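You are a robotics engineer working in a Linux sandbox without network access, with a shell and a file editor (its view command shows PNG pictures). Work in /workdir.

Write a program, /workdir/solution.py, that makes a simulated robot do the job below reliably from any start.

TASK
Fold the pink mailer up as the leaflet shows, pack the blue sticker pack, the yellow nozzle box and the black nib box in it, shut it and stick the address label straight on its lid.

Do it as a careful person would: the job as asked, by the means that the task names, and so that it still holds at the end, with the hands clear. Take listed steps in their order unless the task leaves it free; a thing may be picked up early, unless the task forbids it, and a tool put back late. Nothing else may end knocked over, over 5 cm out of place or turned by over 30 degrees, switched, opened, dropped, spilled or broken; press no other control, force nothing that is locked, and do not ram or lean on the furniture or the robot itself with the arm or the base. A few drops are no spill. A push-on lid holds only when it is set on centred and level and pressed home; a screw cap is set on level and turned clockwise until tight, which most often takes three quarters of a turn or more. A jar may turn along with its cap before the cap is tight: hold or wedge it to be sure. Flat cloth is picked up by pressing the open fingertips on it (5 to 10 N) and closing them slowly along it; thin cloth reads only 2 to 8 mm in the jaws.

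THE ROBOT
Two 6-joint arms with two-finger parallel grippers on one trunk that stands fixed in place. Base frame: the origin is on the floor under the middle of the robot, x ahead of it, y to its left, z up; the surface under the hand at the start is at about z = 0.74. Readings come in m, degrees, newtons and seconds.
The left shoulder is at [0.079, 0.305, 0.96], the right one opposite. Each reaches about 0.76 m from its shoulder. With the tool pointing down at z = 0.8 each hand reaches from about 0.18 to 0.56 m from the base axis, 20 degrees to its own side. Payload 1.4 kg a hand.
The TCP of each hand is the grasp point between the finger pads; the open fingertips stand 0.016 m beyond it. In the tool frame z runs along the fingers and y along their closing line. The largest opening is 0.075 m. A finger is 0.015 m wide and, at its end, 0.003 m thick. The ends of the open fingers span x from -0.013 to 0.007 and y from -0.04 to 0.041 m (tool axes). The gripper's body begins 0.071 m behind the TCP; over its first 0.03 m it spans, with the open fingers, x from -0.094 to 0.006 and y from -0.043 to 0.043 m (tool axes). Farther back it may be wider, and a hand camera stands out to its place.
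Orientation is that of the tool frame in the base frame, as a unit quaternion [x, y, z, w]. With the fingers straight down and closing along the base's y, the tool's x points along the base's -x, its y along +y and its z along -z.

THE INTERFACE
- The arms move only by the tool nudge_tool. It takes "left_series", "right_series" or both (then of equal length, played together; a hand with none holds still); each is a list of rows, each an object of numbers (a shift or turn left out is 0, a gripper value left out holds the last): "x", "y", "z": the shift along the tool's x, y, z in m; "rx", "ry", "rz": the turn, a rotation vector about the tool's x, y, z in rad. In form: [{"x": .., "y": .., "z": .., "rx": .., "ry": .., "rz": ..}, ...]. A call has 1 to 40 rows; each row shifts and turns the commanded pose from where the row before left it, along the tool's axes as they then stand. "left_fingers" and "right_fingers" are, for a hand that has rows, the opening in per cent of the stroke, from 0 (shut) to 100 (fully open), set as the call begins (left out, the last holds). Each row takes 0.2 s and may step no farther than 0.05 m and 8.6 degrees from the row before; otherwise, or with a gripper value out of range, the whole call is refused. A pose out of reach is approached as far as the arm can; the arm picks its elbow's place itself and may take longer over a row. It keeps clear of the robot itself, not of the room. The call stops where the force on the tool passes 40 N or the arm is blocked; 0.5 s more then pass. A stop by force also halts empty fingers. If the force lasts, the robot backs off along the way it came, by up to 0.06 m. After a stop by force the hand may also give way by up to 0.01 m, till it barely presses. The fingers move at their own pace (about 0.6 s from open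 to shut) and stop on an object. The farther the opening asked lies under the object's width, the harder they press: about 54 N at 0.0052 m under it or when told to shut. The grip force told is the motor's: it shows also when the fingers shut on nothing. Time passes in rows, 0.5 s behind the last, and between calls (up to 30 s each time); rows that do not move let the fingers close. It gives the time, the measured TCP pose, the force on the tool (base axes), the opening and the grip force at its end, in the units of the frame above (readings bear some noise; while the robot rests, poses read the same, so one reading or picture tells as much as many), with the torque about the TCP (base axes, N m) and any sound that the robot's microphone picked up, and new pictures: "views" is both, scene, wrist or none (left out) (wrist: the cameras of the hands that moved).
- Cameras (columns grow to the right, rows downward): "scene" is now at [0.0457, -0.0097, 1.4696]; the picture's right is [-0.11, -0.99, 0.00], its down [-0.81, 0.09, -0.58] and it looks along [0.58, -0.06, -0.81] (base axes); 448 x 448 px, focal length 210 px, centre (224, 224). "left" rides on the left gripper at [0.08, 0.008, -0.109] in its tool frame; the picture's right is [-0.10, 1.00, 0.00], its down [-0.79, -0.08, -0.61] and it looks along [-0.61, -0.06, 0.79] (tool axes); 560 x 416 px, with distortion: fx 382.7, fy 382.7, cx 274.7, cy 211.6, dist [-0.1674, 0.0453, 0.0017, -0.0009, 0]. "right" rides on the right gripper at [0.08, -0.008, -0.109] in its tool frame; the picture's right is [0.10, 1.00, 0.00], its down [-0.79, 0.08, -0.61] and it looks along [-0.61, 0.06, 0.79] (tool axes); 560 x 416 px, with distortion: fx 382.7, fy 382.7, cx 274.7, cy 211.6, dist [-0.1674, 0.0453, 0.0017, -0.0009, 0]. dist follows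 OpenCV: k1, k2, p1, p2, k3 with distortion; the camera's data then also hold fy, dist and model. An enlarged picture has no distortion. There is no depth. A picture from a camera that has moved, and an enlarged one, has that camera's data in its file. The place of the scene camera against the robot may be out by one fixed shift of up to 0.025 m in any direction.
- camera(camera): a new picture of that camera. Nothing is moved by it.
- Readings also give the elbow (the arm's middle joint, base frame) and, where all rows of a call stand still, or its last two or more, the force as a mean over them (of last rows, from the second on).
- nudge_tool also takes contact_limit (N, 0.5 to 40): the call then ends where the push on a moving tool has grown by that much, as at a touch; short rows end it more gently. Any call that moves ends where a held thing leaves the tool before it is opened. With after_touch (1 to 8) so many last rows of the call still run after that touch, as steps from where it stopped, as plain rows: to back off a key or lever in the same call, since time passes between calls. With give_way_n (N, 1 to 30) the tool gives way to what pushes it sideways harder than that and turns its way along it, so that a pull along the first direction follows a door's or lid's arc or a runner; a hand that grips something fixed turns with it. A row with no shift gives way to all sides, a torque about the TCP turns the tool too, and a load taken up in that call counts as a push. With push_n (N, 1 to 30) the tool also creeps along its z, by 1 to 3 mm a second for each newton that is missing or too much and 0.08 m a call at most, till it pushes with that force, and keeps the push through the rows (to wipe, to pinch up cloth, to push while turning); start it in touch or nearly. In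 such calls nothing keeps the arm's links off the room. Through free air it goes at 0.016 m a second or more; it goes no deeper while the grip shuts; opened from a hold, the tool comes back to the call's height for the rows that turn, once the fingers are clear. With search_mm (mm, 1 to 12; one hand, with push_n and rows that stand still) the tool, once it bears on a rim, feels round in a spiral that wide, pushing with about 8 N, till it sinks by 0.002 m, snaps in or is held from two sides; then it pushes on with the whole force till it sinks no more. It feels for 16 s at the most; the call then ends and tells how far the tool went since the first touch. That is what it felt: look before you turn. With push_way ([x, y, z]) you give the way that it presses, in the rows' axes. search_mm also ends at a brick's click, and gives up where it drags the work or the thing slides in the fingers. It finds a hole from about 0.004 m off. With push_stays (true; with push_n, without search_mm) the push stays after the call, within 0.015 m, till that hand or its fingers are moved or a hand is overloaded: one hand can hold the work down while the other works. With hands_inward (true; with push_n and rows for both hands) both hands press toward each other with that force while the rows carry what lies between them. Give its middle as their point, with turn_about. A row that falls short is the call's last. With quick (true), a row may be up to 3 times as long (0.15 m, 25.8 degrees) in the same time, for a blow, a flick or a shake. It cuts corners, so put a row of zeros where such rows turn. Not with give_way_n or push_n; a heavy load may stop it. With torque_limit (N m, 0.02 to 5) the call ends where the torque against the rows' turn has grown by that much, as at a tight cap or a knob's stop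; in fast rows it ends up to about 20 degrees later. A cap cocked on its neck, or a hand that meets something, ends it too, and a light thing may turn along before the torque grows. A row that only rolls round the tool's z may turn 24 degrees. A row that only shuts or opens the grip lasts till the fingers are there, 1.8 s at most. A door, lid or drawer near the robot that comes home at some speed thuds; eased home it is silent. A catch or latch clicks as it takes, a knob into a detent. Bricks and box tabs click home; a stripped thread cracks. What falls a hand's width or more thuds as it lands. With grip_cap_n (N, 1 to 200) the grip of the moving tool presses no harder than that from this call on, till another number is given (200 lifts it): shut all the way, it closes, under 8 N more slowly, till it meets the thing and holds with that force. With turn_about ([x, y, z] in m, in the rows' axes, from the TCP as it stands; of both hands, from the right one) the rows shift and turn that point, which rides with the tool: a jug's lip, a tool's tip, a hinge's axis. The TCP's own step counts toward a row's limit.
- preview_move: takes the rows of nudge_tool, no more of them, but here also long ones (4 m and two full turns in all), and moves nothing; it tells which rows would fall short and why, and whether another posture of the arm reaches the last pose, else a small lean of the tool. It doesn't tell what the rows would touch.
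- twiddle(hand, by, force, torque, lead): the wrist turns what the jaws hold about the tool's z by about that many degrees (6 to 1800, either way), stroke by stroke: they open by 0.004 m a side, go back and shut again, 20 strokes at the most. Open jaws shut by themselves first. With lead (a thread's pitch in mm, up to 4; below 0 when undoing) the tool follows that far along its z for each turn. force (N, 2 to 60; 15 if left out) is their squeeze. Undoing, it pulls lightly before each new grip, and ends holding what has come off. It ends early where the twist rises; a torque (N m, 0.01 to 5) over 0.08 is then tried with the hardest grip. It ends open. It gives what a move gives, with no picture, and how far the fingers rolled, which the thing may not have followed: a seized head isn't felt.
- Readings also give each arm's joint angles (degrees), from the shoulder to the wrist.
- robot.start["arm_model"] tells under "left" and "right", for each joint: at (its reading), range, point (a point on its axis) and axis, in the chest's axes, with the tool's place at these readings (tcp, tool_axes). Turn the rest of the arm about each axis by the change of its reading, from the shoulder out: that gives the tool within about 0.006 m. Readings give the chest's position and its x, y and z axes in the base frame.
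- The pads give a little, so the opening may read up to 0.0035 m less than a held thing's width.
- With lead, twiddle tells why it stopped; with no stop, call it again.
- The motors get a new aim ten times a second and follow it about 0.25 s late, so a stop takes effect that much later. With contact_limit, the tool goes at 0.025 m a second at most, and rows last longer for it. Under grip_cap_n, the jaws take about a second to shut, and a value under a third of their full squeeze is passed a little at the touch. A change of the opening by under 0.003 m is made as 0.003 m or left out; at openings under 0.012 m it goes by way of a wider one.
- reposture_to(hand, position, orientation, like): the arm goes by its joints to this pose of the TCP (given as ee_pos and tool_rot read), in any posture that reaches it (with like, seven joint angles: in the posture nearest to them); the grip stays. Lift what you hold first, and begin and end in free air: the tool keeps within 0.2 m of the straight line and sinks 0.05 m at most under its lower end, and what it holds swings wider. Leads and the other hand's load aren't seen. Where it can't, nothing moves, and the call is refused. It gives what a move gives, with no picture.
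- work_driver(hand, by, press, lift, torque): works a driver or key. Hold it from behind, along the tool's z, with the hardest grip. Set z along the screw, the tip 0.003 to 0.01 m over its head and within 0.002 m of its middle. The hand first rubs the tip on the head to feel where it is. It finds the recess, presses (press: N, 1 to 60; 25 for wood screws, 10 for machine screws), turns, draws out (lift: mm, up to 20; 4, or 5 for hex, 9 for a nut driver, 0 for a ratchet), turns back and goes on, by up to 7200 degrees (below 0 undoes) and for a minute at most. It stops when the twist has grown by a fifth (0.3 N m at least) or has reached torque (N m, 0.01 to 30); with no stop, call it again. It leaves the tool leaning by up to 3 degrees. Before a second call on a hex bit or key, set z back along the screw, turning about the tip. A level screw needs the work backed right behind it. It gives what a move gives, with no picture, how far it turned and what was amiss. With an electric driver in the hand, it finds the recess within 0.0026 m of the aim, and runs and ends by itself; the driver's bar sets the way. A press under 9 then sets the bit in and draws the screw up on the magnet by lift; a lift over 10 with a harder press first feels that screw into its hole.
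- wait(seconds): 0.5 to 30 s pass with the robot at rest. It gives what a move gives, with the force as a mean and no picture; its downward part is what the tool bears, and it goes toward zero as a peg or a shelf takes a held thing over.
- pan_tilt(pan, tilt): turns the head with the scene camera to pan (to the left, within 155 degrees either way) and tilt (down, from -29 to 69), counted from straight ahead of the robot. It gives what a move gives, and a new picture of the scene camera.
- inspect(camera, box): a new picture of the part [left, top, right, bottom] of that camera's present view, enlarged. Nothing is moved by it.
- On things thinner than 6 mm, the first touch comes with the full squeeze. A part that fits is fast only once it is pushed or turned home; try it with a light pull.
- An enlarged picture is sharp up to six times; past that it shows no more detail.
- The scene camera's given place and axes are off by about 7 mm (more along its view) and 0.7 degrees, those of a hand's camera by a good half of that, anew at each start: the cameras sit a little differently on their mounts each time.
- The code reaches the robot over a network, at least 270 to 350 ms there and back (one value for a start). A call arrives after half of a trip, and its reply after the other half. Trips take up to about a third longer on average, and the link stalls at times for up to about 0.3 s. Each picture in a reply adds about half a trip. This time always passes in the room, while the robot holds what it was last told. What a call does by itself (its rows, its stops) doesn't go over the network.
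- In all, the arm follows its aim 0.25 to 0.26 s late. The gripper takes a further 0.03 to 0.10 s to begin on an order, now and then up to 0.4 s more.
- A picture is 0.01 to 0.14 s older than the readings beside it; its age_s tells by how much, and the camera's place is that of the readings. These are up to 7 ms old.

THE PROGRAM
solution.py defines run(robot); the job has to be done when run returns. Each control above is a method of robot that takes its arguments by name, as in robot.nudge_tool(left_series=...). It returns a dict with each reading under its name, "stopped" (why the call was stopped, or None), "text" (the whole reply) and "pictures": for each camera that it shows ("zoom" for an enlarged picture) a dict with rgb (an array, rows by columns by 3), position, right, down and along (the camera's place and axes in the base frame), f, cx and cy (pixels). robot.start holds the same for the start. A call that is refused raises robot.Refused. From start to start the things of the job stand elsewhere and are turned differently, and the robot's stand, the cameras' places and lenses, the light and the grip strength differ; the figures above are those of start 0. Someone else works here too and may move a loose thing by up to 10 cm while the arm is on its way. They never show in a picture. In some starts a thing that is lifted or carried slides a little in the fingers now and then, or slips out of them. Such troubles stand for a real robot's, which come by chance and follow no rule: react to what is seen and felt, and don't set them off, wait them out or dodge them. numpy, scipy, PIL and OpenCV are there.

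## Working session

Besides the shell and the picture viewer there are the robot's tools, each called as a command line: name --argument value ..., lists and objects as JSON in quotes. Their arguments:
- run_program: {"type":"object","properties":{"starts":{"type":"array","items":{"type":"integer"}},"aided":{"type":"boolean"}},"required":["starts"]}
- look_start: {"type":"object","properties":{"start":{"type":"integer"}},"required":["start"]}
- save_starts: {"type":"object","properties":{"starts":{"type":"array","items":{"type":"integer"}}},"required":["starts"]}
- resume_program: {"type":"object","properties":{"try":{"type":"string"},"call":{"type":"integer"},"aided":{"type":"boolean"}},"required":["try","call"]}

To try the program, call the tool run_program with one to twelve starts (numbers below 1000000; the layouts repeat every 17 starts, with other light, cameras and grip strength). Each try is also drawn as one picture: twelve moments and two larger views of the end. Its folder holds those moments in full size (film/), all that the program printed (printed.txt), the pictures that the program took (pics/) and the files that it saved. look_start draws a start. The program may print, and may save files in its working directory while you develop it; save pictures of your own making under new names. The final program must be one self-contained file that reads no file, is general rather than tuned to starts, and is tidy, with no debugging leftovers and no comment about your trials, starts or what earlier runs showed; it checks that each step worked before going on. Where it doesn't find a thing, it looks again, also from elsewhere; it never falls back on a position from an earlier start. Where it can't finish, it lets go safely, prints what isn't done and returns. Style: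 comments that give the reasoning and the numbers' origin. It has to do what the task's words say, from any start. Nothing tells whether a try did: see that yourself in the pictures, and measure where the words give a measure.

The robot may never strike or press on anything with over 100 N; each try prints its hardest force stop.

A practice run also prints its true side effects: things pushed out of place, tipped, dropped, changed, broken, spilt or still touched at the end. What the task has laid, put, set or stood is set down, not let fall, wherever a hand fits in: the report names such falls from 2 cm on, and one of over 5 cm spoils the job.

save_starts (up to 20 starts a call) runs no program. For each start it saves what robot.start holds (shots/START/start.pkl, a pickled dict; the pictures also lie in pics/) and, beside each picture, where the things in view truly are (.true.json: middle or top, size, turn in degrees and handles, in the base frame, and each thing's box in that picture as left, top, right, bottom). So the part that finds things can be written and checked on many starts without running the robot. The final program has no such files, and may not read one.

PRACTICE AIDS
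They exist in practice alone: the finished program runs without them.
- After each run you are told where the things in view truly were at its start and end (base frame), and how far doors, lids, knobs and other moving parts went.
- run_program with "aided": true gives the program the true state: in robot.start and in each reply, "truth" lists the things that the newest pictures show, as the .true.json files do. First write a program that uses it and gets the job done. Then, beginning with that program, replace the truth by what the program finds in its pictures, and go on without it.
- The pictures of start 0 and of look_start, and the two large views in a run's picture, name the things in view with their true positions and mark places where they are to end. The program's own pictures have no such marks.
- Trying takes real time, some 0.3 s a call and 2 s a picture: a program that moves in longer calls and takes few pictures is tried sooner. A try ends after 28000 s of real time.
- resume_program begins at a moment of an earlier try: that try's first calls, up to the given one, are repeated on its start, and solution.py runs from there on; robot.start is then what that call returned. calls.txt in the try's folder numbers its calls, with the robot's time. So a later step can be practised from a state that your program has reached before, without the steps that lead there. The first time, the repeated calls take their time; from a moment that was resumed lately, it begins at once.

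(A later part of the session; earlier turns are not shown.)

```bash
cd /workdir && cat src/b_mailer.py src/c_eyes.py
```

```text
# The blank's die line, measured in pictures: for each panel its parent, its crease (a point and the
# way in which the panel runs out from it) and its outline. Side panels are given for the right side.
CARD = 3.0
MIDDLE_PANELS = {
    "floor": (None, None, None, [(-103, -64), (103, -64), (103, 64), (-103, 64)]),
    "front": ("floor", (0, -64), (0, -1), [(-100, -135), (100, -135), (100, -64), (-100, -64)]),
    "back": ("floor", (0, 64), (0, 1), [(-100, 64), (100, 64), (100, 135), (-100, 135)]),
    "lid": ("back", (0, 135), (0, 1), [(-92.5, 135), (92.5, 135), (92.5, 260), (-92.5, 260)]),
    "tuck": ("lid", (0, 260), (0, 1), [(-87.7, 260), (87.7, 260), (87.7, 305.5), (82, 319.6), (67.7, 325.5),
                                       (-67.7, 325.5), (-82, 319.6), (-87.7, 305.5)]),
}
SIDE_PANELS = {
    "front ear": ("front", (100, 0), (1, 0), [(100, -134), (135, -131), (159.5, -117), (159.5, -66), (100, -66)]),
    "back ear": ("back", (100, 0), (1, 0), [(100, 66), (159.5, 66), (159.5, 117), (135, 131), (100, 134)]),
    "outer": ("floor", (103, 0), (1, 0), [(103, -65), (174.3, -65), (174.3, 65), (103, 65)]),
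    "top": ("outer", (174.3, 0), (1, 0), [(174.3, -61), (181, -61), (181, 61), (174.3, 61)]),
    "inner": ("top", (181, 0), (1, 0), [(181, -61), (249.4, -58), (249.4, 58), (181, 61)]),
    "wing": ("lid", (92.5, 0), (1, 0), [(92.5, 136), (112, 141), (130, 154), (144, 171), (154.5, 190),
                                        (154.5, 232), (92.5, 253)]),
}


def panel_table():
    """Panels by name, or by (name, side): parent, crease point, crease axis, outline."""
    table = {}
    for side, panels in ((None, MIDDLE_PANELS), (LEFT, SIDE_PANELS), (RIGHT, SIDE_PANELS)):
        mirror = vec(side or 1, 1, 1)
        for name, (parent, point, way, outline) in panels.items():
            corners = np.column_stack([outline, np.zeros(len(outline))]) * mirror
            crease = (vec(*point, CARD / 2) * mirror, cross(vec(*way, 0) * mirror, Z)) if parent else (None, None)
            table[(name, side) if side else name] = ((parent, side) if parent in SIDE_PANELS else parent,
                                                     *crease, corners[::side or 1])
    return table


PANELS = panel_table()


def fold(angles):
    """Rotation and shift of each panel in the box frame when the creases stand at `angles`."""
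    placed = {"floor": (np.eye(3), ZERO)}
    for key, (parent, point, axis, _) in PANELS.items():
        if parent:
            rot, shift = placed[parent]
            bend = turn(axis, angles.get(key, 0.0))
            placed[key] = rot @ bend, shift + rot @ (point - bend @ point)
    return placed


def slabs(angles):
    """The corners of each panel's two faces in the box frame."""
    return {key: np.r_[PANELS[key][3], PANELS[key][3] + CARD * Z] @ rot.T + shift
            for key, (rot, shift) in fold(angles).items()}


# Pinkness is about 0.2 on the card, 0 on anything grey and -0.09 on the green table.
PINK, GREEN = 0.08, -0.03


class View:
    """A picture and the camera that took it. `rot` holds the picture's right, down and along."""

    def __init__(self, picture):
        self.lens = [picture["f"], picture.get("fy", picture["f"])], [picture["cx"] - 0.5, picture["cy"] - 0.5]
        self.dist = picture.get("dist", np.zeros(5))
        self.place = 1000 * np.array(picture["position"]) - TABLE
        self.rot = spin(unspin(np.column_stack([picture[key] for key in ("right", "down", "along")])))
        self.rgb = cv2.GaussianBlur(picture["rgb"].astype(np.float32), (0, 0), 0.8)
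        self.light = self.rgb.sum(2) + 30
        # The cameras squeeze highlights, which bleaches sunlit card; the logarithm undoes that.
        self.hue = -np.log(1 - self.rgb.transpose(2, 0, 1) / 262)
        self.hue /= self.hue.sum(0) + 0.2
        red, green, blue = self.hue
        self.pink = red + blue - 2 * green
        self.pink[(self.rgb[..., 0] > 248) & (red > 0.95 * green)] = 2 * PINK

    def shift_by(self, motion, pivot):
        """Correct the camera's place by a shift and a rotation vector about `pivot`."""
        rot = spin(motion[3:])
        self.place, self.rot = pivot + rot @ (self.place - pivot) + motion[:3], rot @ self.rot

    def project(self, points):
        """Pixels of world points, and whether they lie in the picture."""
        seen = (points - self.place) @ self.rot
        depth = np.maximum(seen[..., 2], 1.0)
        x, y = seen[..., 0] / depth, seen[..., 1] / depth
        k1, k2, p1, p2 = self.dist[:4]
        square = np.minimum(x * x + y * y, 2.0)
        radial = 1 + k1 * square + k2 * square * square
        pixels = np.stack([x * radial + 2 * p1 * x * y + p2 * (square + 2 * x * x),
                           y * radial + 2 * p2 * x * y + p1 * (square + 2 * y * y)], -1) * self.lens[0] + self.lens[1]
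        return pixels, (depth > 20) & (pixels > 4).all(-1) & (pixels < np.array(self.light.shape[::-1]) - 5).all(-1)

    @staticmethod
    def sample(image, pixels):
        return map_coordinates(image, [pixels[..., 1], pixels[..., 0]], order=1, mode="nearest")

    def plan(self, image, height, corner, size, scale):
        """`image` drawn on the level plane at `height`; rows run along x, columns along y, from `corner`."""
        x, y = np.meshgrid(*(c + np.arange(0, s, scale) for c, s in zip(corner, size)), indexing="ij")
        pixels, seen = self.project(np.stack([x, y, np.full(x.shape, height)], -1))
        pixels = np.where(seen[..., None], pixels, -9).astype(np.float32)
        return cv2.remap(image, pixels, None, cv2.INTER_LINEAR)


def edge_table(step=5.0):
    """Points along each panel's outline: panel, place, outward normal and the crease it lies on."""
    table = []
    for key, (_, _, _, outline) in PANELS.items():
        creases = {k: p[1:3] for k, p in PANELS.items() if p[0] and key in (k, p[0])}
        for a, b in zip(outline, np.roll(outline, -1, 0)):
            length = np.linalg.norm(b - a)
            on = [k for k, (point, axis) in creases.items()
                  if max(np.linalg.norm(cross(p - point, axis)) for p in (a, b)) < 2]
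            for t in np.arange(step / 2, length - 2, step):
                point = a + (b - a) * t / length
                if not (key == "front" and abs(point[0]) < 13):     # the thumb notch
                    table.append((key, point, cross((b - a) / length, Z), on[0] if on else None))
    return table


EDGES = edge_table()


def lineage(key):
    """The creases between the floor and a panel."""
    return [key] + lineage(PANELS[key][0]) if PANELS[key][0] else []


class Mailer:
    """The mailer as it stands: its frame and the angles of its creases."""

    def __init__(self, box, angles):
        self.box, self.angles = box, dict(angles)
        self.placed = {key: (box.rot @ rot, box.world(shift)) for key, (rot, shift) in fold(angles).items()}

    def corners(self):
        return self.box.world(np.concatenate(list(slabs(self.angles).values())))

    def hits(self, eye, points):
        """For the ray from `eye` through each point: how far away it first meets the card, in mm."""
        rays = (points - eye) / np.linalg.norm(points - eye, axis=-1, keepdims=True)
        nearest = np.full(len(points), np.inf)
        for key, (rot, shift) in self.placed.items():
            start, ways, outline = (eye - shift) @ rot, rays @ rot, PANELS[key][3]
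            reach = (CARD * (start[2] > 0) - start[2]) / np.where(abs(ways[:, 2]) < 1e-6, 1e-6, ways[:, 2])
            spots = start + reach[:, None] * ways
            inside = (cross(np.roll(outline, -1, 0) - outline, spots[:, None] - outline)[..., 2] >= 0).all(1)
            nearest = np.where(inside & (reach > 0), np.minimum(nearest, reach), nearest)
        return nearest

    def edges(self, view):
        """The edges that `view` sees: panels, places, pixels, outward normals, whether card lies behind."""
        keys, points, outward = [], [], []
        for key, point, normal, crease in EDGES:
            if crease is None or abs(self.angles.get(crease, 0)) > 30:
                rot, shift = self.placed[key]
                facing = (view.place - shift) @ rot[:, 2] > 0
                keys.append(key)
                points.append(rot @ (point + CARD * facing * Z) + shift)
                outward.append((rot @ normal, rot @ cross(Z, normal)))
        points, outward = np.array(points), np.array(outward)
        pixels, seen = view.project(points)
        across, along = (view.project(points + outward[:, i])[0] - pixels for i in (0, 1))
        normals = along[:, ::-1] * [1, -1] / (np.linalg.norm(along, axis=1, keepdims=True) + 1e-9)
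        slant = (across * normals).sum(1)
        normals *= np.sign(slant)[:, None]
        distance = np.linalg.norm(points - view.place, axis=1)
        # A panel seen nearly edge-on shows its cut edge instead of a face.
        seen &= abs(slant) > 0.2 * view.lens[0][0] / distance
        seen &= self.hits(view.place, points - 2 * outward[:, 0]) > distance - 8
        backed = np.isfinite(self.hits(view.place, points + 6 * outward[:, 0]))
        return [k for k, s in zip(keys, seen) if s], points[seen], pixels[seen], normals[seen], backed[seen]


def edge_offsets(view, pixels, normals, backed, reach):
    """How many pixels outside the expected edge the card ends, and where such an edge was found."""
    steps = np.arange(-reach - 5, reach + 5.1, 0.5)
    line = pixels[:, None] + normals[:, None] * steps[:, None]
    pink, light, red = (view.sample(image, line) for image in (view.pink, view.light, view.rgb[..., 0]))

    def at(profile, shift):
        return profile[:, 10 + 2 * shift:len(steps) - 10 + 2 * shift]
    drop = (at(red, -1) - at(red, 1)) / (at(red, -3) + 20)
    # The hands are grey and dark: their outline in front of the card is no edge of the card.
    open_table = (at(pink, 5) < GREEN) | ((at(pink, 5) < PINK / 2) & (at(light, 5) > 0.6 * at(light, -3)))
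    strength = (at(pink, -3) > PINK) * np.where(backed[:, None], abs(drop) * (at(pink, 3) > PINK), drop * open_table)
    best = (strength * (1 - 0.5 * abs(at(steps[None], 0)) / reach)).argmax(1).clip(1, strength.shape[1] - 2)
    before, peak, after = (strength[np.arange(len(best)), best + i] for i in (-1, 0, 1))
    fine = (0.25 * (after - before) / np.maximum(2 * peak - before - after, 1e-3)).clip(-0.5, 0.5)
    return steps[best + 10] + fine, peak > 0.05


def fit_mailer(mailer, views, slack, box_slack=0.0, creases=None, reach=(8, 5, 3, 2, 2), backed_too=True):
    """Fit the mailer's edges to those in `views`, searching `reach` mm to either side in each round.

    The slacks say how far the cameras (mm, rad), the box (mm) and the `creases` (degrees) may be off.
    Returns the fitted mailer, the last round's information matrix and the share of edges found.
    """
    creases = creases or {}
    names = list(creases)
    prior = np.r_[box_slack, box_slack, box_slack / 150, np.radians(list(creases.values())),
                  np.tile(np.repeat(slack, 3), len(views))] + 1e-6
    total, first = np.zeros(len(prior)), 3 + len(names)
    for radius in reach:
        rows, offsets, owners, expected = [], [], [], []
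        for i, view in enumerate(views):
            keys, points, pixels, normals, backed = mailer.edges(view)
            if not keys:
                continue
            grad = np.column_stack([((view.project(points + e)[0] - pixels) * normals).sum(1) for e in np.eye(3)])
            scale = np.linalg.norm(grad, axis=1)
            offset, found = edge_offsets(view, pixels, normals, backed, max(3.0, round(radius * np.median(scale))))
            found &= backed_too | ~backed
            row = np.zeros((len(keys), len(prior)))
            row[:, :2], row[:, 2] = grad[:, :2], cross(points - mailer.box.origin, grad)[:, 2]
            for j, name in enumerate(names):
                rot, shift = mailer.placed[name]
                moves = [name in lineage(key) for key in keys]
                row[:, 3 + j] = moves * (cross(points - rot @ PANELS[name][1] - shift, grad) @ rot @ PANELS[name][2])
            row[:, first + 6 * i:first + 6 * i + 6] = -np.c_[grad, cross(points - view.place, grad)]
            rows.append((row / scale[:, None])[found])
            offsets.append((offset / scale)[found])
            owners += [key for key, f in zip(keys, found) if f]
            expected += keys
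        if len(owners) < 12:
            return mailer, np.diag(prior ** -2), {}
        rows, offsets, step = np.concatenate(rows), np.concatenate(offsets), np.zeros(len(prior))
        # Cauchy weights, tightened step by step; neighbouring points share their error of about 1 mm.
        for width in np.geomspace(radius, max(0.5, radius / 5), 6):
            weights = 1 / (1 + ((offsets - rows @ step) / width) ** 2) / max(1.0, width) ** 2
            information = rows.T @ (weights[:, None] * rows) + np.diag(prior ** -2)
            step = np.linalg.solve(information, rows.T @ (weights * offsets) - total / prior ** 2)
        total += step
        turned = {name: mailer.angles.get(name, 0) + np.degrees(s) for name, s in zip(names, step[3:])}
        mailer = Mailer(Frame(*(mailer.box.origin[:2] + step[:2]), mailer.box.yaw + np.degrees(step[2])),
                        {**mailer.angles, **turned})
        for view, motion in zip(views, step[first:].reshape(-1, 6)):
            view.shift_by(motion, view.place)
    fitting = [key for key, close in zip(owners, abs(offsets - rows @ step) < 1.5) if close]
    return mailer, information, {key: (fitting.count(key), expected.count(key)) for key in set(expected)}


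def match_outline(mailer, views, shift, swing):
    """Slide (by up to `shift` mm) and turn the mailer till pink lies inside its outline and none outside."""
    spread = max(4.0, shift / 5)
    grid = np.stack(np.meshgrid(*[np.arange(-shift, shift + 1, spread)] * 2, [0.0]), -1).reshape(-1, 1, 3)
    turns = np.arange(-swing, swing + 0.1, min(swing, spread / 2.5))
    scores = np.zeros((len(turns), len(grid)))
    for view in views:
        _, points, _, normals, backed = mailer.edges(view)
        points, normals = points[~backed][::2] - mailer.box.origin, normals[~backed][::2]
        if len(points):
            margin = spread * view.lens[0][0] / np.linalg.norm(mailer.box.origin - view.place)
            colour = cv2.GaussianBlur(1.0 * (view.pink > PINK) - (view.pink < GREEN), (0, 0), margin / 2)
            for i, angle in enumerate(turns):
                pixels, seen = view.project(points @ turn(Z, angle).T + mailer.box.origin + grid)
                inner, outer = (view.sample(colour, pixels + s * margin * normals) for s in (-1, 1))
                scores[i] += ((inner.clip(0) * (-outer).clip(0)) * seen).sum(1)
    i, j = np.unravel_index(scores.argmax(), scores.shape)
    return Mailer(Frame(*(mailer.box.origin + grid[j, 0])[:2], mailer.box.yaw + turns[i]), mailer.angles)


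def agreement(mailer, view, crease):
    """How well the panels beyond a crease explain a picture: by the card's silhouette, by the flutes
    that show as dashes in their cut edges, and by the change of shade where they lie before other card."""
    mask = np.zeros(view.pink.shape, np.uint8)
    for corners in slabs(mailer.angles).values():
        cv2.fillConvexPoly(mask, cv2.convexHull(np.rint(8 * view.project(mailer.box.world(corners))[0]).astype(np.int32)), 1, shift=3)
    scale = view.lens[0][0] / np.linalg.norm(mailer.box.origin - view.place)
    area = (1.0 * (view.pink > PINK) - (view.pink < GREEN))[mask > 0].sum() / scale ** 2
    own = [(*mailer.placed[key], point, normal) for key, point, normal, on in EDGES if on is None and crease in lineage(key)]
    points, outward, along = np.array([(rot @ (point + CARD / 2 * Z) + shift, rot @ normal, rot @ cross(Z, normal))
                                       for rot, shift, point, normal in own]).transpose(1, 0, 2)
    distance = np.linalg.norm(view.place - points, axis=1)
    seen = ((view.place - points) * outward).sum(1) > 0.3 * distance
    seen &= mailer.hits(view.place, points + 2 * outward) > distance - 8
    lines = (points[:, None, None] + along[:, None, None] * np.arange(-5, 6)[:, None]
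             + cross(outward, along)[:, None, None] * np.arange(-2, 3)[:, None, None])
    steps = np.diff(np.log(view.sample(view.light, view.project(lines[seen])[0])))
    dashes = np.minimum(steps.clip(0).sum(2), (-steps).clip(0).sum(2)).max(1)
    keys, _, pixels, normals, backed = mailer.edges(view)
    mine = backed & np.array([crease in lineage(key) for key in keys], bool)
    shades = np.log(view.sample(view.light, pixels[mine, None] + normals[mine, None] * scale * np.arange(-3, 4, 2)[:, None]))
    return area / 60 + 2 * (np.minimum(dashes / 0.3, 1) - 0.25).sum() + (np.minimum(np.ptp(shades, axis=1) / 0.2, 1) - 0.5).sum()


def track(mailer, view, choices):
    """Fit the mailer to a picture. `choices` lists, for each crease that may have changed, the angles to try.

    Returns the mailer and the share of its edges that were found where they should be.
    """
    mailer = fit_mailer(mailer, [view], (0, 0), 15, dict.fromkeys(mailer.angles, 8), (12, 8, 5, 3))[0]
    for crease, angles in choices.items():
        mailer = max((Mailer(mailer.box, {**mailer.angles, crease: angle}) for angle in angles),
                     key=lambda guess: agreement(guess, view, crease))
    mailer, _, counts = fit_mailer(mailer, [view], (0, 0), 10, dict.fromkeys(mailer.angles, 4), (6, 4, 3, 2))
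    found, expected = np.sum([(0, 1), *counts.values()], 0)
    return mailer, found / expected


def find_blank(view):
    """The flat blank anywhere on the table, by laying its shape over a plan of the pink areas."""
    scale, corner = 5, (-150, -800)
    pink = view.plan(1.0 * (view.pink > PINK) - (view.pink < GREEN), CARD, corner, (1300, 1600), scale)
    best = (0.0, None)
    for yaw in range(-180, 180, 4):
        shape = np.zeros((141, 141), np.float32)
        for _, _, _, outline in PANELS.values():
            cv2.fillConvexPoly(shape, np.rint(Frame(0, 0, yaw).world(outline)[:, 1::-1] / scale + 70).astype(int), 1)
        shape = 2 * shape - cv2.dilate(shape, np.ones((9, 9)))
        score, (column, row) = cv2.minMaxLoc(cv2.matchTemplate(pink.astype(np.float32), shape, cv2.TM_CCORR))[1::2]
        if score > best[0]:
            best = score, Frame(corner[0] + scale * (row + 70), corner[1] + scale * (column + 70), yaw)
    # In full view the blank and the table around it score about 6000.
    return best[1] if best[0] > 2000 else None


class HandView(View):
    """A hand camera's picture, placed by the arm's calibration instead of its bare readings."""

    def __init__(self, picture, arm):
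        super().__init__(picture)
        self.arm, self.joints, self.reading, self.gap = arm, arm.joints, arm.reading, arm.gap
        self.on_tool = (self.place - arm.reading[0]) @ arm.reading[1], arm.reading[1].T @ self.rot
        self.seat()

    def seat(self):
        self.tool = place, rot = self.arm.true_pose(self.joints, self.reading)
        self.place = place + rot @ (self.on_tool[0] + self.arm.mount[:3]) + self.arm.longer * Z
        self.rot = rot @ spin(self.arm.mount[3:]) @ self.on_tool[1]

    def tips(self):
        """The pixels at which the front corners of the two fingertips should be."""
        corners = [TIP + vec(6, side * (self.gap / 2 + 1.5), 0) for side in NAME]
        return self.project(corners @ self.tool[1].T + self.tool[0])[0]


def seen_tips(views):
    """The apexes of the dark fingers in a hand's pictures; they stay put while the background changes."""
    light = np.percentile([view.light for view in views], 75, axis=0).astype(np.float32)
    found = []
    for left, top in (views[0].tips() - [26, 24]).astype(int):
        window = cv2.resize(light[top:top + 64, left:left + 52], None, fx=4, fy=4, interpolation=cv2.INTER_CUBIC)
        dark = window < (np.percentile(window, 8) + np.median(window[:40])) / 2
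        _, labels, stats, _ = cv2.connectedComponentsWithStats(dark.astype(np.uint8))
        label = 1 + stats[1:, 4].argmax()
        row = stats[label, 1]
        columns = np.nonzero(labels[min(row + 10, 255)] == label)[0]
        # 2.5 px under its apex a finger is 9 px wide; any other shape is something else.
        good = 28 <= len(columns) <= 44
        found.append((left + columns.mean() / 4 - 0.4, top + row / 4 - 0.5) if good else (np.nan, np.nan))
    return np.array(found)


def calibrate(arms, views, box):
    """Fit the arms' errors and the blank's frame to pictures of the flat blank and of the fingertips.

    Returns the frame and by how many mm each picture disagrees with the fitted model.
    """
    # The spreads of joint offsets, shoulder place and camera mount, and of the blank's first estimate.
    prior = np.r_[np.tile(np.r_[np.radians([1.5] * 3 + [3] * 3), [6.0] * 3, [3.0] * 3, [0.008] * 3], 2), 20, 20, 3]
    tips = {arm: seen_tips([view for view in views if view.arm is arm]) for arm in arms}
    firsts = {view.arm: view for view in views}

    def apply(values):
        for arm, own in zip(arms, values[:30].reshape(2, 15)):
            arm.offsets, arm.shift, arm.mount = own[:6], own[6:9], own[9:]
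        for view in views:
            view.seat()
        return Frame(*(box.origin[:2] + values[-3:-1]), box.yaw + values[-1])

    def errors(values):
        frame = apply(values)
        return [np.r_[frame.world(place) - view.place, unspin(frame.rot @ rot @ view.rot.T)]
                for view, place, rot, _ in measured]

    def residuals(values):
        poses = [whiten @ error for error, (*_, whiten) in zip(errors(values), measured)]
        fingers = [2 * np.nan_to_num(firsts[arm].tips() - tips[arm]).ravel() for arm in arms]
        return np.concatenate([*poses, *fingers, values / prior])

    values = np.zeros(len(prior))
    for first_round in (True, False, False):
        blank, measured = Mailer(apply(values), {}), []
        for view in views:
            start = match_outline(blank, [view], 55, 8) if first_round else blank
            slack, reach = ((15, 0.06), (14, 10, 6, 3, 2, 2)) if first_round else ((5, 0.02), (6, 4, 2, 2))
            _, information, share = fit_mailer(start, [view], slack, reach=reach, backed_too=False)
            if sum(found for found, _ in share.values()) >= 40:
                # Edges are found to 0.3 mm, and the arm's model holds to about 0.7 mm and 0.15 degrees.
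                spread = 0.1 * np.linalg.inv(information)[3:, 3:] + np.diag([0.7] * 3 + [0.0025] * 3) ** 2
                measured.append((view, start.box.local(view.place), start.box.rot.T @ view.rot,
                                 np.linalg.inv(np.linalg.cholesky(spread))))
        values = least_squares(residuals, values, x_scale=prior, loss="soft_l1" if first_round else "cauchy",
                               f_scale=3.0, max_nfev=12).x
    return apply(values), [(view, np.linalg.norm(error[:3])) for error, (view, *_) in zip(errors(values), measured)]


def likeness(view, colour):
    """How well each pixel fits a colour, from 0 to 1. The ramps begin where board and table end."""
    def ramp(values, none, full):
        return ((values - none) / (full - none)).clip(0, 1)
    red, green, blue = view.hue
    if colour == "blue":
        return ramp(blue - np.maximum(red, green), 0.02, 0.12)
    if colour == "yellow":              # the board is orange: much like yellow, but redder
        return ramp(green - blue - 0.5 * (red - green - 0.1).clip(0), 0.11, 0.21)
    bright = np.log(view.light / np.median(view.light))
    # Gloss can make black as bright as the table, but never as green.
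    grey = ramp(red - blue, 0.2, 0.1) * ramp(blue - red, 0.16, 0.08) * ramp(view.pink, 0.14, 0.07)
    black = grey * (ramp(view.pink, -0.06, -0.02) * ramp(bright, 0.5, 0.1) + ramp(bright, -0.1, -0.7)) / 2
    if colour == "black":
        return black
    # White counts most against the black of the feeder and the pink of the lid.
    return (ramp(bright, -0.3, 0.5) + 1 - black - ramp(view.pink, 0.05, 0.15)).clip(0) / 2


def find_block(view, colour, size, base, low, high, yaws, scale):
    """A block of a colour and size (length, width, height) that stands at height `base` between `low` and `high`.

    Returns its frame, with V along its length, and by how much it stands out: 1 at best.
    """
    length, width, height = size
    reach, image = int((np.hypot(length, width) / 2 + 8) / scale), likeness(view, colour)
    corner, extent = low[:2] - reach * scale, (high - low)[:2].clip(0) + (2 * reach + 0.5) * scale
    # Closing wipes out the print. Its side faces show in one plan or the other, but not in both.
    top, foot = (cv2.morphologyEx(view.plan(image, z, corner, extent, scale),
                                  cv2.MORPH_CLOSE, np.ones((int(13 / scale) | 1,) * 2)) for z in (base + height, base))
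    x, y = scale * np.mgrid[-reach:reach + 1, -reach:reach + 1].astype(np.float32)
    best = (None, -np.inf)
    for yaw in yaws:
        beyond = np.maximum(abs(x * cos(yaw) + y * sin(yaw)) - length / 2, abs(y * cos(yaw) - x * sin(yaw)) - width / 2)
        inside, outline = ((0.5 + (margin - beyond) / scale).clip(0, 1).astype(np.float32) for margin in (0, 8))
        score = (cv2.matchTemplate(top, inside / inside.sum(), cv2.TM_CCORR)
                 - cv2.matchTemplate(np.minimum(top, foot), (outline - inside) / (outline - inside).sum(), cv2.TM_CCORR))
        peak, (column, row) = cv2.minMaxLoc(score)[1::2]
        if peak > best[1]:
            best = Frame(*(corner + scale * vec(row + reach, column + reach)), yaw), peak
    return best


def find_table(view):
    """The near right and the far left corner of the table top."""
    scale, corner, size = 4, vec(140, -900), vec(1000, 1800)
    pink = cv2.blur(view.plan(view.pink, 0, corner, size, scale), (3, 3))
    bare = cv2.morphologyEx((pink < 0.8 * GREEN).astype(np.uint8), cv2.MORPH_OPEN, np.ones((7, 7)))
    low, high = (scale * vec(*(np.median(mask.argmax(axis)[mask.sum(axis) > 60]) for axis in (0, 1)))
                 for mask in (bare, bare[::-1, ::-1]))
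    return corner + low, corner + size - high


def choose_place(view, box, edge, label, goods):
    """The frame in which the blank and the hands have most room to work."""
    def gaps(points, frame, middle, half):
        beyond = abs(frame.local(points) - middle)[:, :2] - half
        return np.linalg.norm(beyond.clip(0), axis=1) + beyond.max(1).clip(max=0)
    # The leaflet's stand is whatever lies behind the blank and is not table.
    scale, corner = 4, vec(560, -500)
    stand = (cv2.blur(view.plan(view.pink, 0, corner, (320, 1000), scale), (3, 3)) > GREEN).astype(np.uint8)
    for _, _, _, outline in PANELS.values():
        cv2.fillConvexPoly(stand, np.rint((box.world(outline)[:, 1::-1] - corner[::-1]) / scale).astype(int), 0)
    room = scale * cv2.distanceTransform(1 - cv2.morphologyEx(stand, cv2.MORPH_OPEN, np.ones((9, 25))), cv2.DIST_L2, 3)
    outline = np.array([point for _, point, _, _ in EDGES][::4])
    tips = vec([-268, 0, 0], [268, 0, 0])
    hands = np.array([(s * u, v, 0) for s in NAME for u, v in ((290, -10), (295, 40), (295, 90), (215, 130), (215, 180))])
    # The hand that lifts the front wall has to stay 212 mm out, clear of the robot's mounting plate.
    # It needs table to stand on in front of the wall, or else the wall must overhang the table.
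    depths = [x for x in range(366, 500, 4) if x - 135 > edge + 18 or edge - 54 < x - 135 < edge - 16]

    def cost(frame):
        card = frame.world(outline)
        # The feeder stands 75 mm high and is in the hands' way. The board is low; it ends 65 by 43 mm from each thing.
        # With upright fingers a hand reaches its back ear up to 500 mm from the shoulder.
        lacks = [24 - gaps(frame.world(hands), label, 38 * V, 60).min(), 15 - gaps(card, label, 38 * V, 60).min(),
                 2 * (max(np.linalg.norm(frame.world((s * 130, 92, 0)) - (79, -s * 305, 0)) for s in NAME) - 498),
                 10 - map_coordinates(room, ((card[:, :2] - corner) / scale).T, order=1, cval=99).min()]
        for points, wanted in ((card, 10), (frame.world(tips), 12)):
            lacks.append(wanted - min(gaps(points, thing, ZERO, (43, 65)).min() for thing in goods))
        return 0.1 * frame.origin[0] + (frame.origin[1] / 50) ** 2 + (frame.yaw / 3) ** 2 + ((vec(*lacks).clip(0) / 3) ** 2).sum()
    return min((Frame(x, y, yaw) for x in depths[:12] for y in range(-190, 131, 6) for yaw in (-8, -4, 0, 4, 8)), key=cost)
```

```bash
cd /workdir && cat src/d_hands.py src/e_seeing.py src/g_pack.py
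```

```text
class Hands:
    """Moves that all steps share. Places are in the box frame."""

    def at(self, place, rot, force=ZERO, point=TIP):
        return self.box.pose(vec(*place), rot, force, point)

    def felt(self, side):
        """Where the point that the hand was last aimed by has got to."""
        arm = self.rig.arm[side]
        return self.box.local(arm.here(arm.aim.point).place)

    def way_to(self, side, pose, height):
        """Straight up to `height`, across and down to `pose`."""
        now = self.rig.arm[side].aim
        rise = [p.moved(max(0.0, height - p.at(TIP)[2]) * Z) for p in (now, pose)]
        return rise + [pose]

    def hop(self, poses, height, gaps=None, **options):
        for side in self.rig.adrift & set(poses):
            self.rig.move(side, self.way_to(side, poses[side], height)[0])
            self.rig.anchor(side)
        return self.rig.go({side: self.way_to(side, pose, height) for side, pose in poses.items()},
                           gaps=gaps, **options)

    def unload(self, side):
        """End a push before the hand leaves, or its sprung-back arm would drag the card."""
        return self.rig.move(side, self.rig.arm[side].aim.moved())

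    def insist(self, side, pose, step=45.0, **options):
        """A move with card in the fingers. Card that gives way counts as a lost hold and stops the call."""
        return any(self.rig.move(side, pose, step, **options) for _ in range(3))

    def let_go(self):
        """End all pushes, open the fingers and draw them back out of the work."""
        arms = self.rig.arm
        self.rig.go({s: arm.here() for s, arm in arms.items()})
        self.rig.go({s: arm.aim for s, arm in arms.items()}, gaps={s: arm.gap + 25 for s, arm in arms.items()}, hold=3)
        self.rig.go({s: arm.aim.moved(60 * Z - 30 * arm.aim.rot[:, 2]) for s, arm in arms.items()}, 20)

    def take_stand(self, side, pose, place, rot, force, height):
        """This hand goes to `pose`; the other holds the card down at `place` with its shut fingertips."""
        work, hold = self.way_to(side, pose, height), self.way_to(-side, self.at((*place, 14), rot), height)
        # The working hand makes room before the other comes in.
        self.rig.go({side: work, -side: hold[:1] + hold}, gaps={side: WIDE, -side: 0})
        self.st('hop') #dbg
        self.press(-side, place, rot, force)

    def press(self, side, place, rot, force):
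        self.rig.move(side, [self.at((*place, 8), rot), self.at((*place, CARD), rot, -5 * Z)], 6, hold=1)
        self.rig.move(side, self.at((*place, self.felt(side)[2]), rot, (4 - force) * Z))


# Length, width and height of each thing, as measured in pictures.
GOODS = {"blue sticker pack": (85, 52, 16), "yellow nozzle box": (75, 48, 16), "black nib box": (70, 40, 16)}
LABEL = (90, 60, 0)
BOARD, FEEDER = 8.0, 75.0               # the heights at which the goods and the label lie


class Seeing(Hands):
    """Finding the things, and keeping track of them."""

    def hand_views(self):
        return [HandView(self.rig.reply["pictures"][arm.name], arm)
                for arm in self.rig.arm.values() if arm.name in self.rig.reply["pictures"]]

    def scene_view(self, points=None, margin=0.0):
        """The head camera's picture, enlarged around `points`, and corrected once the camera is calibrated."""
        if points is None:
            view = View(self.rig.robot.camera(camera="scene")["pictures"]["scene"])
        else:
            pixels = self.scene.project(np.concatenate([points + margin * way for way in (U, -U, V, -V)]))[0]
            middle, half = (pixels.min(0) + pixels.max(0)) / 2, max(38, np.ptp(pixels, axis=0).max() / 2 + 4)
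            size = np.array(self.scene.light.shape[::-1] * 2)
            window = np.r_[middle - half, middle + half].clip(0, size).astype(int).tolist()
            view = View(self.rig.robot.inspect(camera="scene", box=window)["pictures"]["zoom"])
        view.shift_by(self.scene_error, view.place)
        return view

    def park(self):
        """Both hands up and out to the sides, where they hide nothing from the head camera."""
        poses = {s: Pose(vec(240, -s * 525, 230), tool(-U, (s * V - U, 12))) for s in NAME}
        away = {s: pose for s, pose in poses.items()
                if np.linalg.norm(self.rig.arm[s].aim.at(TIP) - pose.place) > 30 or s in self.rig.adrift}
        if away:
            self.hop(away, 120)

    def looks(self, points, margin):
        """Pictures of a place, for as long as more are wanted: from the head, then from each hand."""
        self.park()
        yield self.scene_view(points, margin)
        middle = points.mean(0)
        for side in sorted(NAME, key=lambda s: s * middle[1]):
            # A hand's camera looks 37 degrees ahead of its fingers.
            pose = Pose(vec(np.clip(middle[0] - 110, 250, 380), -side * np.clip(-side * middle[1], 0, 480), 300), tool(-U))
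            self.hop({side: pose}, 300, {side: OPEN}, hold=1, views="wrist")
            views = self.hand_views()
            self.park()
            yield from views

    def find_mailer(self):
        self.rig.go({s: arm.aim.moved() for s, arm in self.rig.arm.items()}, gaps={LEFT: OPEN, RIGHT: OPEN})
        self.park()
        for pan in (0, 25, -25):
            self.scene = View(self.rig.robot.pan_tilt(pan=pan, tilt=57)["pictures"]["scene"])
            self.box = find_blank(self.scene)
            if self.box:
                return
        raise Failed("the flat mailer is not to be seen")

    def calibrate_arms(self):
        """Picture the blank from postures like those of the work to come, and fit the errors of arms and head."""
        for _ in range(3):
            stand = Frame(np.clip(self.box.origin[0], 350, 400), np.clip(self.box.origin[1], -90, 90), 0)
            views = []
            for u, v, z, swing, forward, outward in ((130, 70, 170, 0, 5, 10), (110, 110, 130, 0, 35, 12), (140, -20, 125, 0, 0, 28),
                                                     (100, 20, 150, 45, 18, 18), (90, -20, 125, 90, 5, 30), (105, -40, 190, 80, 12, 12)):
                self.rig.go({s: stand.pose(vec(s * u, v, z), tool(turn(Z, s * swing) @ -V, (-V, forward), (s * U, outward)))
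                             for s in NAME}, hold=2, views="wrist")
                views += self.hand_views()
            self.park()
            if MOCK: return #dbg
            before, self.scene = self.box, self.scene_view()
            self.box = find_blank(self.scene) or before
            # The pictures only fit together if nobody has moved the blank meanwhile.
            if np.linalg.norm(self.box.origin - before.origin) < 12 and abs(wrap(self.box.yaw - before.yaw)) < 6:
                break
        self.box, errors = calibrate(list(self.rig.arm.values()), views, self.box)
        print('cal', np.array([e for _, e in errors]), *[f'\n  {np.degrees(a.offsets)} {a.shift} {a.mount[:3]}' for a in self.rig.arm.values()]) #dbg
        for arm in self.rig.arm.values():
            arm.rebase()
        blank = Mailer(self.box, {})
        view = self.scene_view(blank.corners(), 30)
        place, rot = view.place, view.rot
        view.shift_by(np.r_[self.box.origin - match_outline(blank, [view], 50, 3).box.origin, ZERO], place)
        fit_mailer(blank, [view], (15, 0.012), reach=(12, 8, 5, 3, 2), backed_too=False)
        self.scene_error = np.r_[view.place - place, unspin(view.rot @ rot.T)]
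        self.scene.shift_by(self.scene_error, self.scene.place)
        self.set_gauge() #dbg

    def survey(self):
        self.find_mailer()
        self.calibrate_arms()
        self.table = find_table(self.scene) if not MOCK else (vec(200, -650), vec(1000, 650))
        for name in GOODS:
            self.find_thing(name)
        self.find_label()

    def look(self, *creases):
        """Measure where the mailer stands, and the angles of the creases that were worked on."""
        if MOCK: self.park(); self.hint(self.angles); return self.st('look') #dbg
        choices = {crease: range(0, 111, 5) for crease in creases}
        best = (Mailer(self.box, self.angles), 0.0)
        for shift, swing in ((25, 10), (120, 40), (25, 10)):
            guess = Mailer(best[0].box, self.angles)
            for view in self.looks(guess.corners(), shift):
                best = max(best, track(match_outline(guess, [view], shift, swing), view, choices), key=lambda found: found[1])
                if shift < 100 or best[1] > 0.3:
                    break
            # In a close view half of the edges or more are found when the fit is right, and a fifth when it is wrong.
            if best[1] > 0.4 and shift < 100:
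                break
        self.seen(*best, creases, view) #dbg
        if best[1] < 0.25:
            raise Failed("the mailer is not to be seen")
        self.box, self.angles, self.view = best[0].box, best[0].angles, view

    def spot(self, view, colour, size, base, near, span):
        """A closer fit of a block that has been seen at about `near`."""
        return find_block(view, colour, size, base, near.origin - span, near.origin + span,
                          near.yaw + np.arange(-9, 10, 1.0), 1.0)

    def search(self, name, colour, size, base, yaws, least):
        """Look for a thing within 130 mm of where it was last seen, then all over the table."""
        low, high = self.table[0] + 20, vec(750, self.table[1][1] - 20)
        # The goods lie together, so one that has not been seen yet is sought by the others.
        known = [frame.origin[:2] for key, frame in self.places.items() if key == name or {key, name} <= set(GOODS)]
        last = self.places[name].origin[:2] if name in self.places else np.mean(known, 0) if known else None
        regions = [] if last is None else [(np.maximum(low, last - 130 - 70 * (name not in self.places)), np.minimum(high, last + 130 + 70 * (name not in self.places)))]
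        for low, high in regions + [(low, high)]:
            for view in self.looks(np.c_[[low, high, (low[0], high[1]), (high[0], low[1])], np.zeros(4)], 40):
                frame = find_block(view, colour, size, base, low, high, yaws, 2.5)[0]
                if not isinstance(view, HandView):
                    view = self.scene_view(frame.origin[None] + base * Z, 90)
                frame, score = self.spot(view, colour, size, base, frame, 12)
                self.found(name, frame, score) #dbg
                if score > least:
                    self.places[name] = frame
                    return frame, view
        raise Failed(f"the {name} is not to be seen")

    def find_thing(self, name):
        """One of the goods, and the height of what it lies on."""
        if MOCK: self.park(); c, y = things.place(START % 17, name); self.places.setdefault(name, Frame(c[0], c[1], y)); return self.places[name], 8 #dbg
        colour, size = name.split()[0], GOODS[name]
        thing, view = self.search(name, colour, size, BOARD, range(0, 180, 6), 0.38)
        around = view.sample(view.pink, view.project(thing.world([(u * (size[1] / 2 + 14), v, 0) for u in NAME for v in (-25, 0, 25)]))[0])
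        if (around < GREEN).mean() > 0.6 or (around > 2 * PINK).mean() > 0.6:
            return self.spot(view, colour, size, 0.0, thing, 12)[0], 0.0
        return thing, BOARD

    def find_label(self):
        if MOCK: self.park(); c, y = things.place(START % 17, 'address label'); self.places['address label'] = Frame(c[0], c[1], y + 90); return self.places['address label'] #dbg
        return self.search("address label", "white", LABEL, FEEDER, range(-78, 79, 6), 0.4)[0]


# Where each thing is to lie across the box. They end 8 mm apart, which leaves room
# for a fingertip, and clear of where the lid's wings come down.
BERTHS = {"blue sticker pack": -52, "yellow nozzle box": 6, "black nib box": 58}
LEAN = 24                               # leaning less, the hand's body meets the upright lid; more, the front wall


def way_up(thing):
    """Close to the robot the way up from a thing slants forward, past the robot's mounting plate."""
    return Z + np.clip((330 - thing.origin[0]) / 250, 0, 0.4) * U


class Packing(Folding):
    """Putting the goods into the open mailer."""

    def grasp_for(self, thing, base, width):
        """A pose that takes a thing across its width, or None if it is out of reach."""
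        arm = self.rig.arm[RIGHT]
        # The hand leans along the thing: away from the mailer, or away from the robot where that is close.
        away = -V if thing.origin[0] > 280 else U
        for roll in (0, 5, -5):
            for camera in sorted((thing.rot[:, 1], -thing.rot[:, 1]), key=lambda way: -way @ away):
                height = base + 5 + abs(sin(roll)) * width / 2
                pose = Pose(thing.origin + 16 * camera + height * Z, turn(camera, roll) @ tool(camera, (camera, LEAN)))
                # With the elbow bent by less than 35 degrees the forearm swings for seconds after a move.
                way = [pose.moved(75 * way_up(thing)), pose.moved(28 * Z), pose.moved(-3 * Z)]
                solved = (arm.solve(p, arm.home, 3) for p in way)
                if all(miss < 1 and joints[2] > np.radians(35) for joints, miss in solved) and self.rig.reaches(RIGHT, way):
                    return pose
        return None

    def draw_near(self, thing, base, size):
        """Slide a thing that is too far off toward the shoulder, under both fingertips."""
        arm = self.rig.arm[RIGHT]
        way = thing.rot[:, 0] * np.sign(thing.rot[:, 0] @ (arm.points[0] - thing.origin))
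        length = 25 + next((d for d in range(5, 85, 5)
                            if self.grasp_for(Frame(*(thing.origin + d * way)[:2], thing.yaw), base, size[1])), 85)
        top = Pose(thing.origin + (base + size[2]) * Z, tool(way, (way, 38)), ZERO, TIP + 6 * U)
        self.rig.move(RIGHT, [top.moved(70 * Z), top.moved(15 * Z)], gap=36)
        self.rig.move(RIGHT, top.moved(force=-6 * Z), 5, hold=2)
        self.st('on top', RIGHT) #dbg
        top = top.moved((arm.here(top.point).place - top.place)[2] * Z)
        self.rig.move(RIGHT, [top.moved(d * way, 2 * way - 5 * Z) for d in (0, length)], 10)
        self.st('drawn', RIGHT) #dbg
        end = arm.here(top.point)
        self.rig.move(RIGHT, [end.moved(force=-3 * Z), end, end.moved(50 * Z)], 15)
        if MOCK: self.places[[k for k, f in self.places.items() if f is thing][0]] = Frame(*(thing.origin + length * way)[:2], thing.yaw) #dbg

    def carry_in(self, name):
        arm, size, u = self.rig.arm[RIGHT], GOODS[name], BERTHS[name]
        thing, base = self.find_thing(name)
        width, wide = size[1], min(OPEN, size[1] + 24)
        pose = self.grasp_for(thing, base, width)
        if pose is None:
            return self.draw_near(thing, base, size)
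        up = way_up(thing)
        self.rig.move(RIGHT, pose.moved(75 * up), gap=wide)
        self.rig.move(RIGHT, pose.moved(60 * up), 10, hold=3, views="wrist")
        seen, score = self.spot(*self.hand_views(), name.split()[0], size, base, thing, 25) if not MOCK else (thing, 1)
        self.found(name, seen, score) #dbg
        if score < 0.2:                 # with glare on it, the black box scores 0.3
            return
        swing = turn(Z, seen.yaw - thing.yaw)
        pose = Pose(seen.origin + swing @ (pose.place - thing.origin), swing @ pose.rot)
        self.rig.move(RIGHT, [pose.moved(28 * Z), pose], 12, hold=1)
        # The outer finger thickens upward: near a side wall the hand leans inward to clear the wall's top.
        tilt, gate = 10 * round(u / 55), self.at((235, -35, 125), tool(-V, (-V, LEAN)))
        place = self.at((u, -12, CARD + 5 + abs(sin(tilt)) * width / 2), tool(-V, (-V, LEAN), (-U, tilt)))
        held = abs(self.rig.grip(RIGHT, 0, hold=4, grip_cap_n=25) - width) < 6 or MOCK
        self.st('held', RIGHT) #dbg
        if held:
            arrived = self.rig.move(RIGHT, [pose.moved(25 * Z), pose.moved(70 * up), gate, place.moved(100 * Z)], 35, hold=1)
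            self.st('over', RIGHT) #dbg
            if not arrived and arm.gap > width - 6:
                self.hop({RIGHT: place.moved(100 * Z)}, 125)
            held = arm.gap > width - 6 or MOCK
        if held:
            self.rig.move(RIGHT, [place.moved(15 * Z), place.moved(-1 * Z)], 12, hold=1)
            self.st('down', RIGHT) #dbg
        self.rig.grip(RIGHT, width + 6 if held else wide, hold=2)
        self.rig.move(RIGHT, [arm.aim.moved(25 * Z), arm.aim.moved(105 * Z if held else 60 * up)], 25)
        if MOCK: self.mock_in.add(name) #dbg

    def inside(self, name):
        """Whether a thing lies on the mailer's floor, by the last look at the mailer."""
        if MOCK: return name in self.mock_in #dbg
        thing, score = find_block(self.view, name.split()[0], GOODS[name], CARD, self.box.origin - (30, 85, 0),
                                  self.box.origin + (30, 85, 0), self.box.yaw + np.arange(-90, 90, 6), 2.0)
        self.found(name, thing, score) #dbg
        # Print on the other things scores up to 0.3.
        return score > 0.42 or (abs(self.box.local(self.places[name].origin)) < (100, 64, 1)).all()

    def pack(self):
        for name in GOODS:
            self.achieve(f"the {name} is not packed", lambda: self.inside(name), lambda: self.carry_in(name), tries=6)
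```

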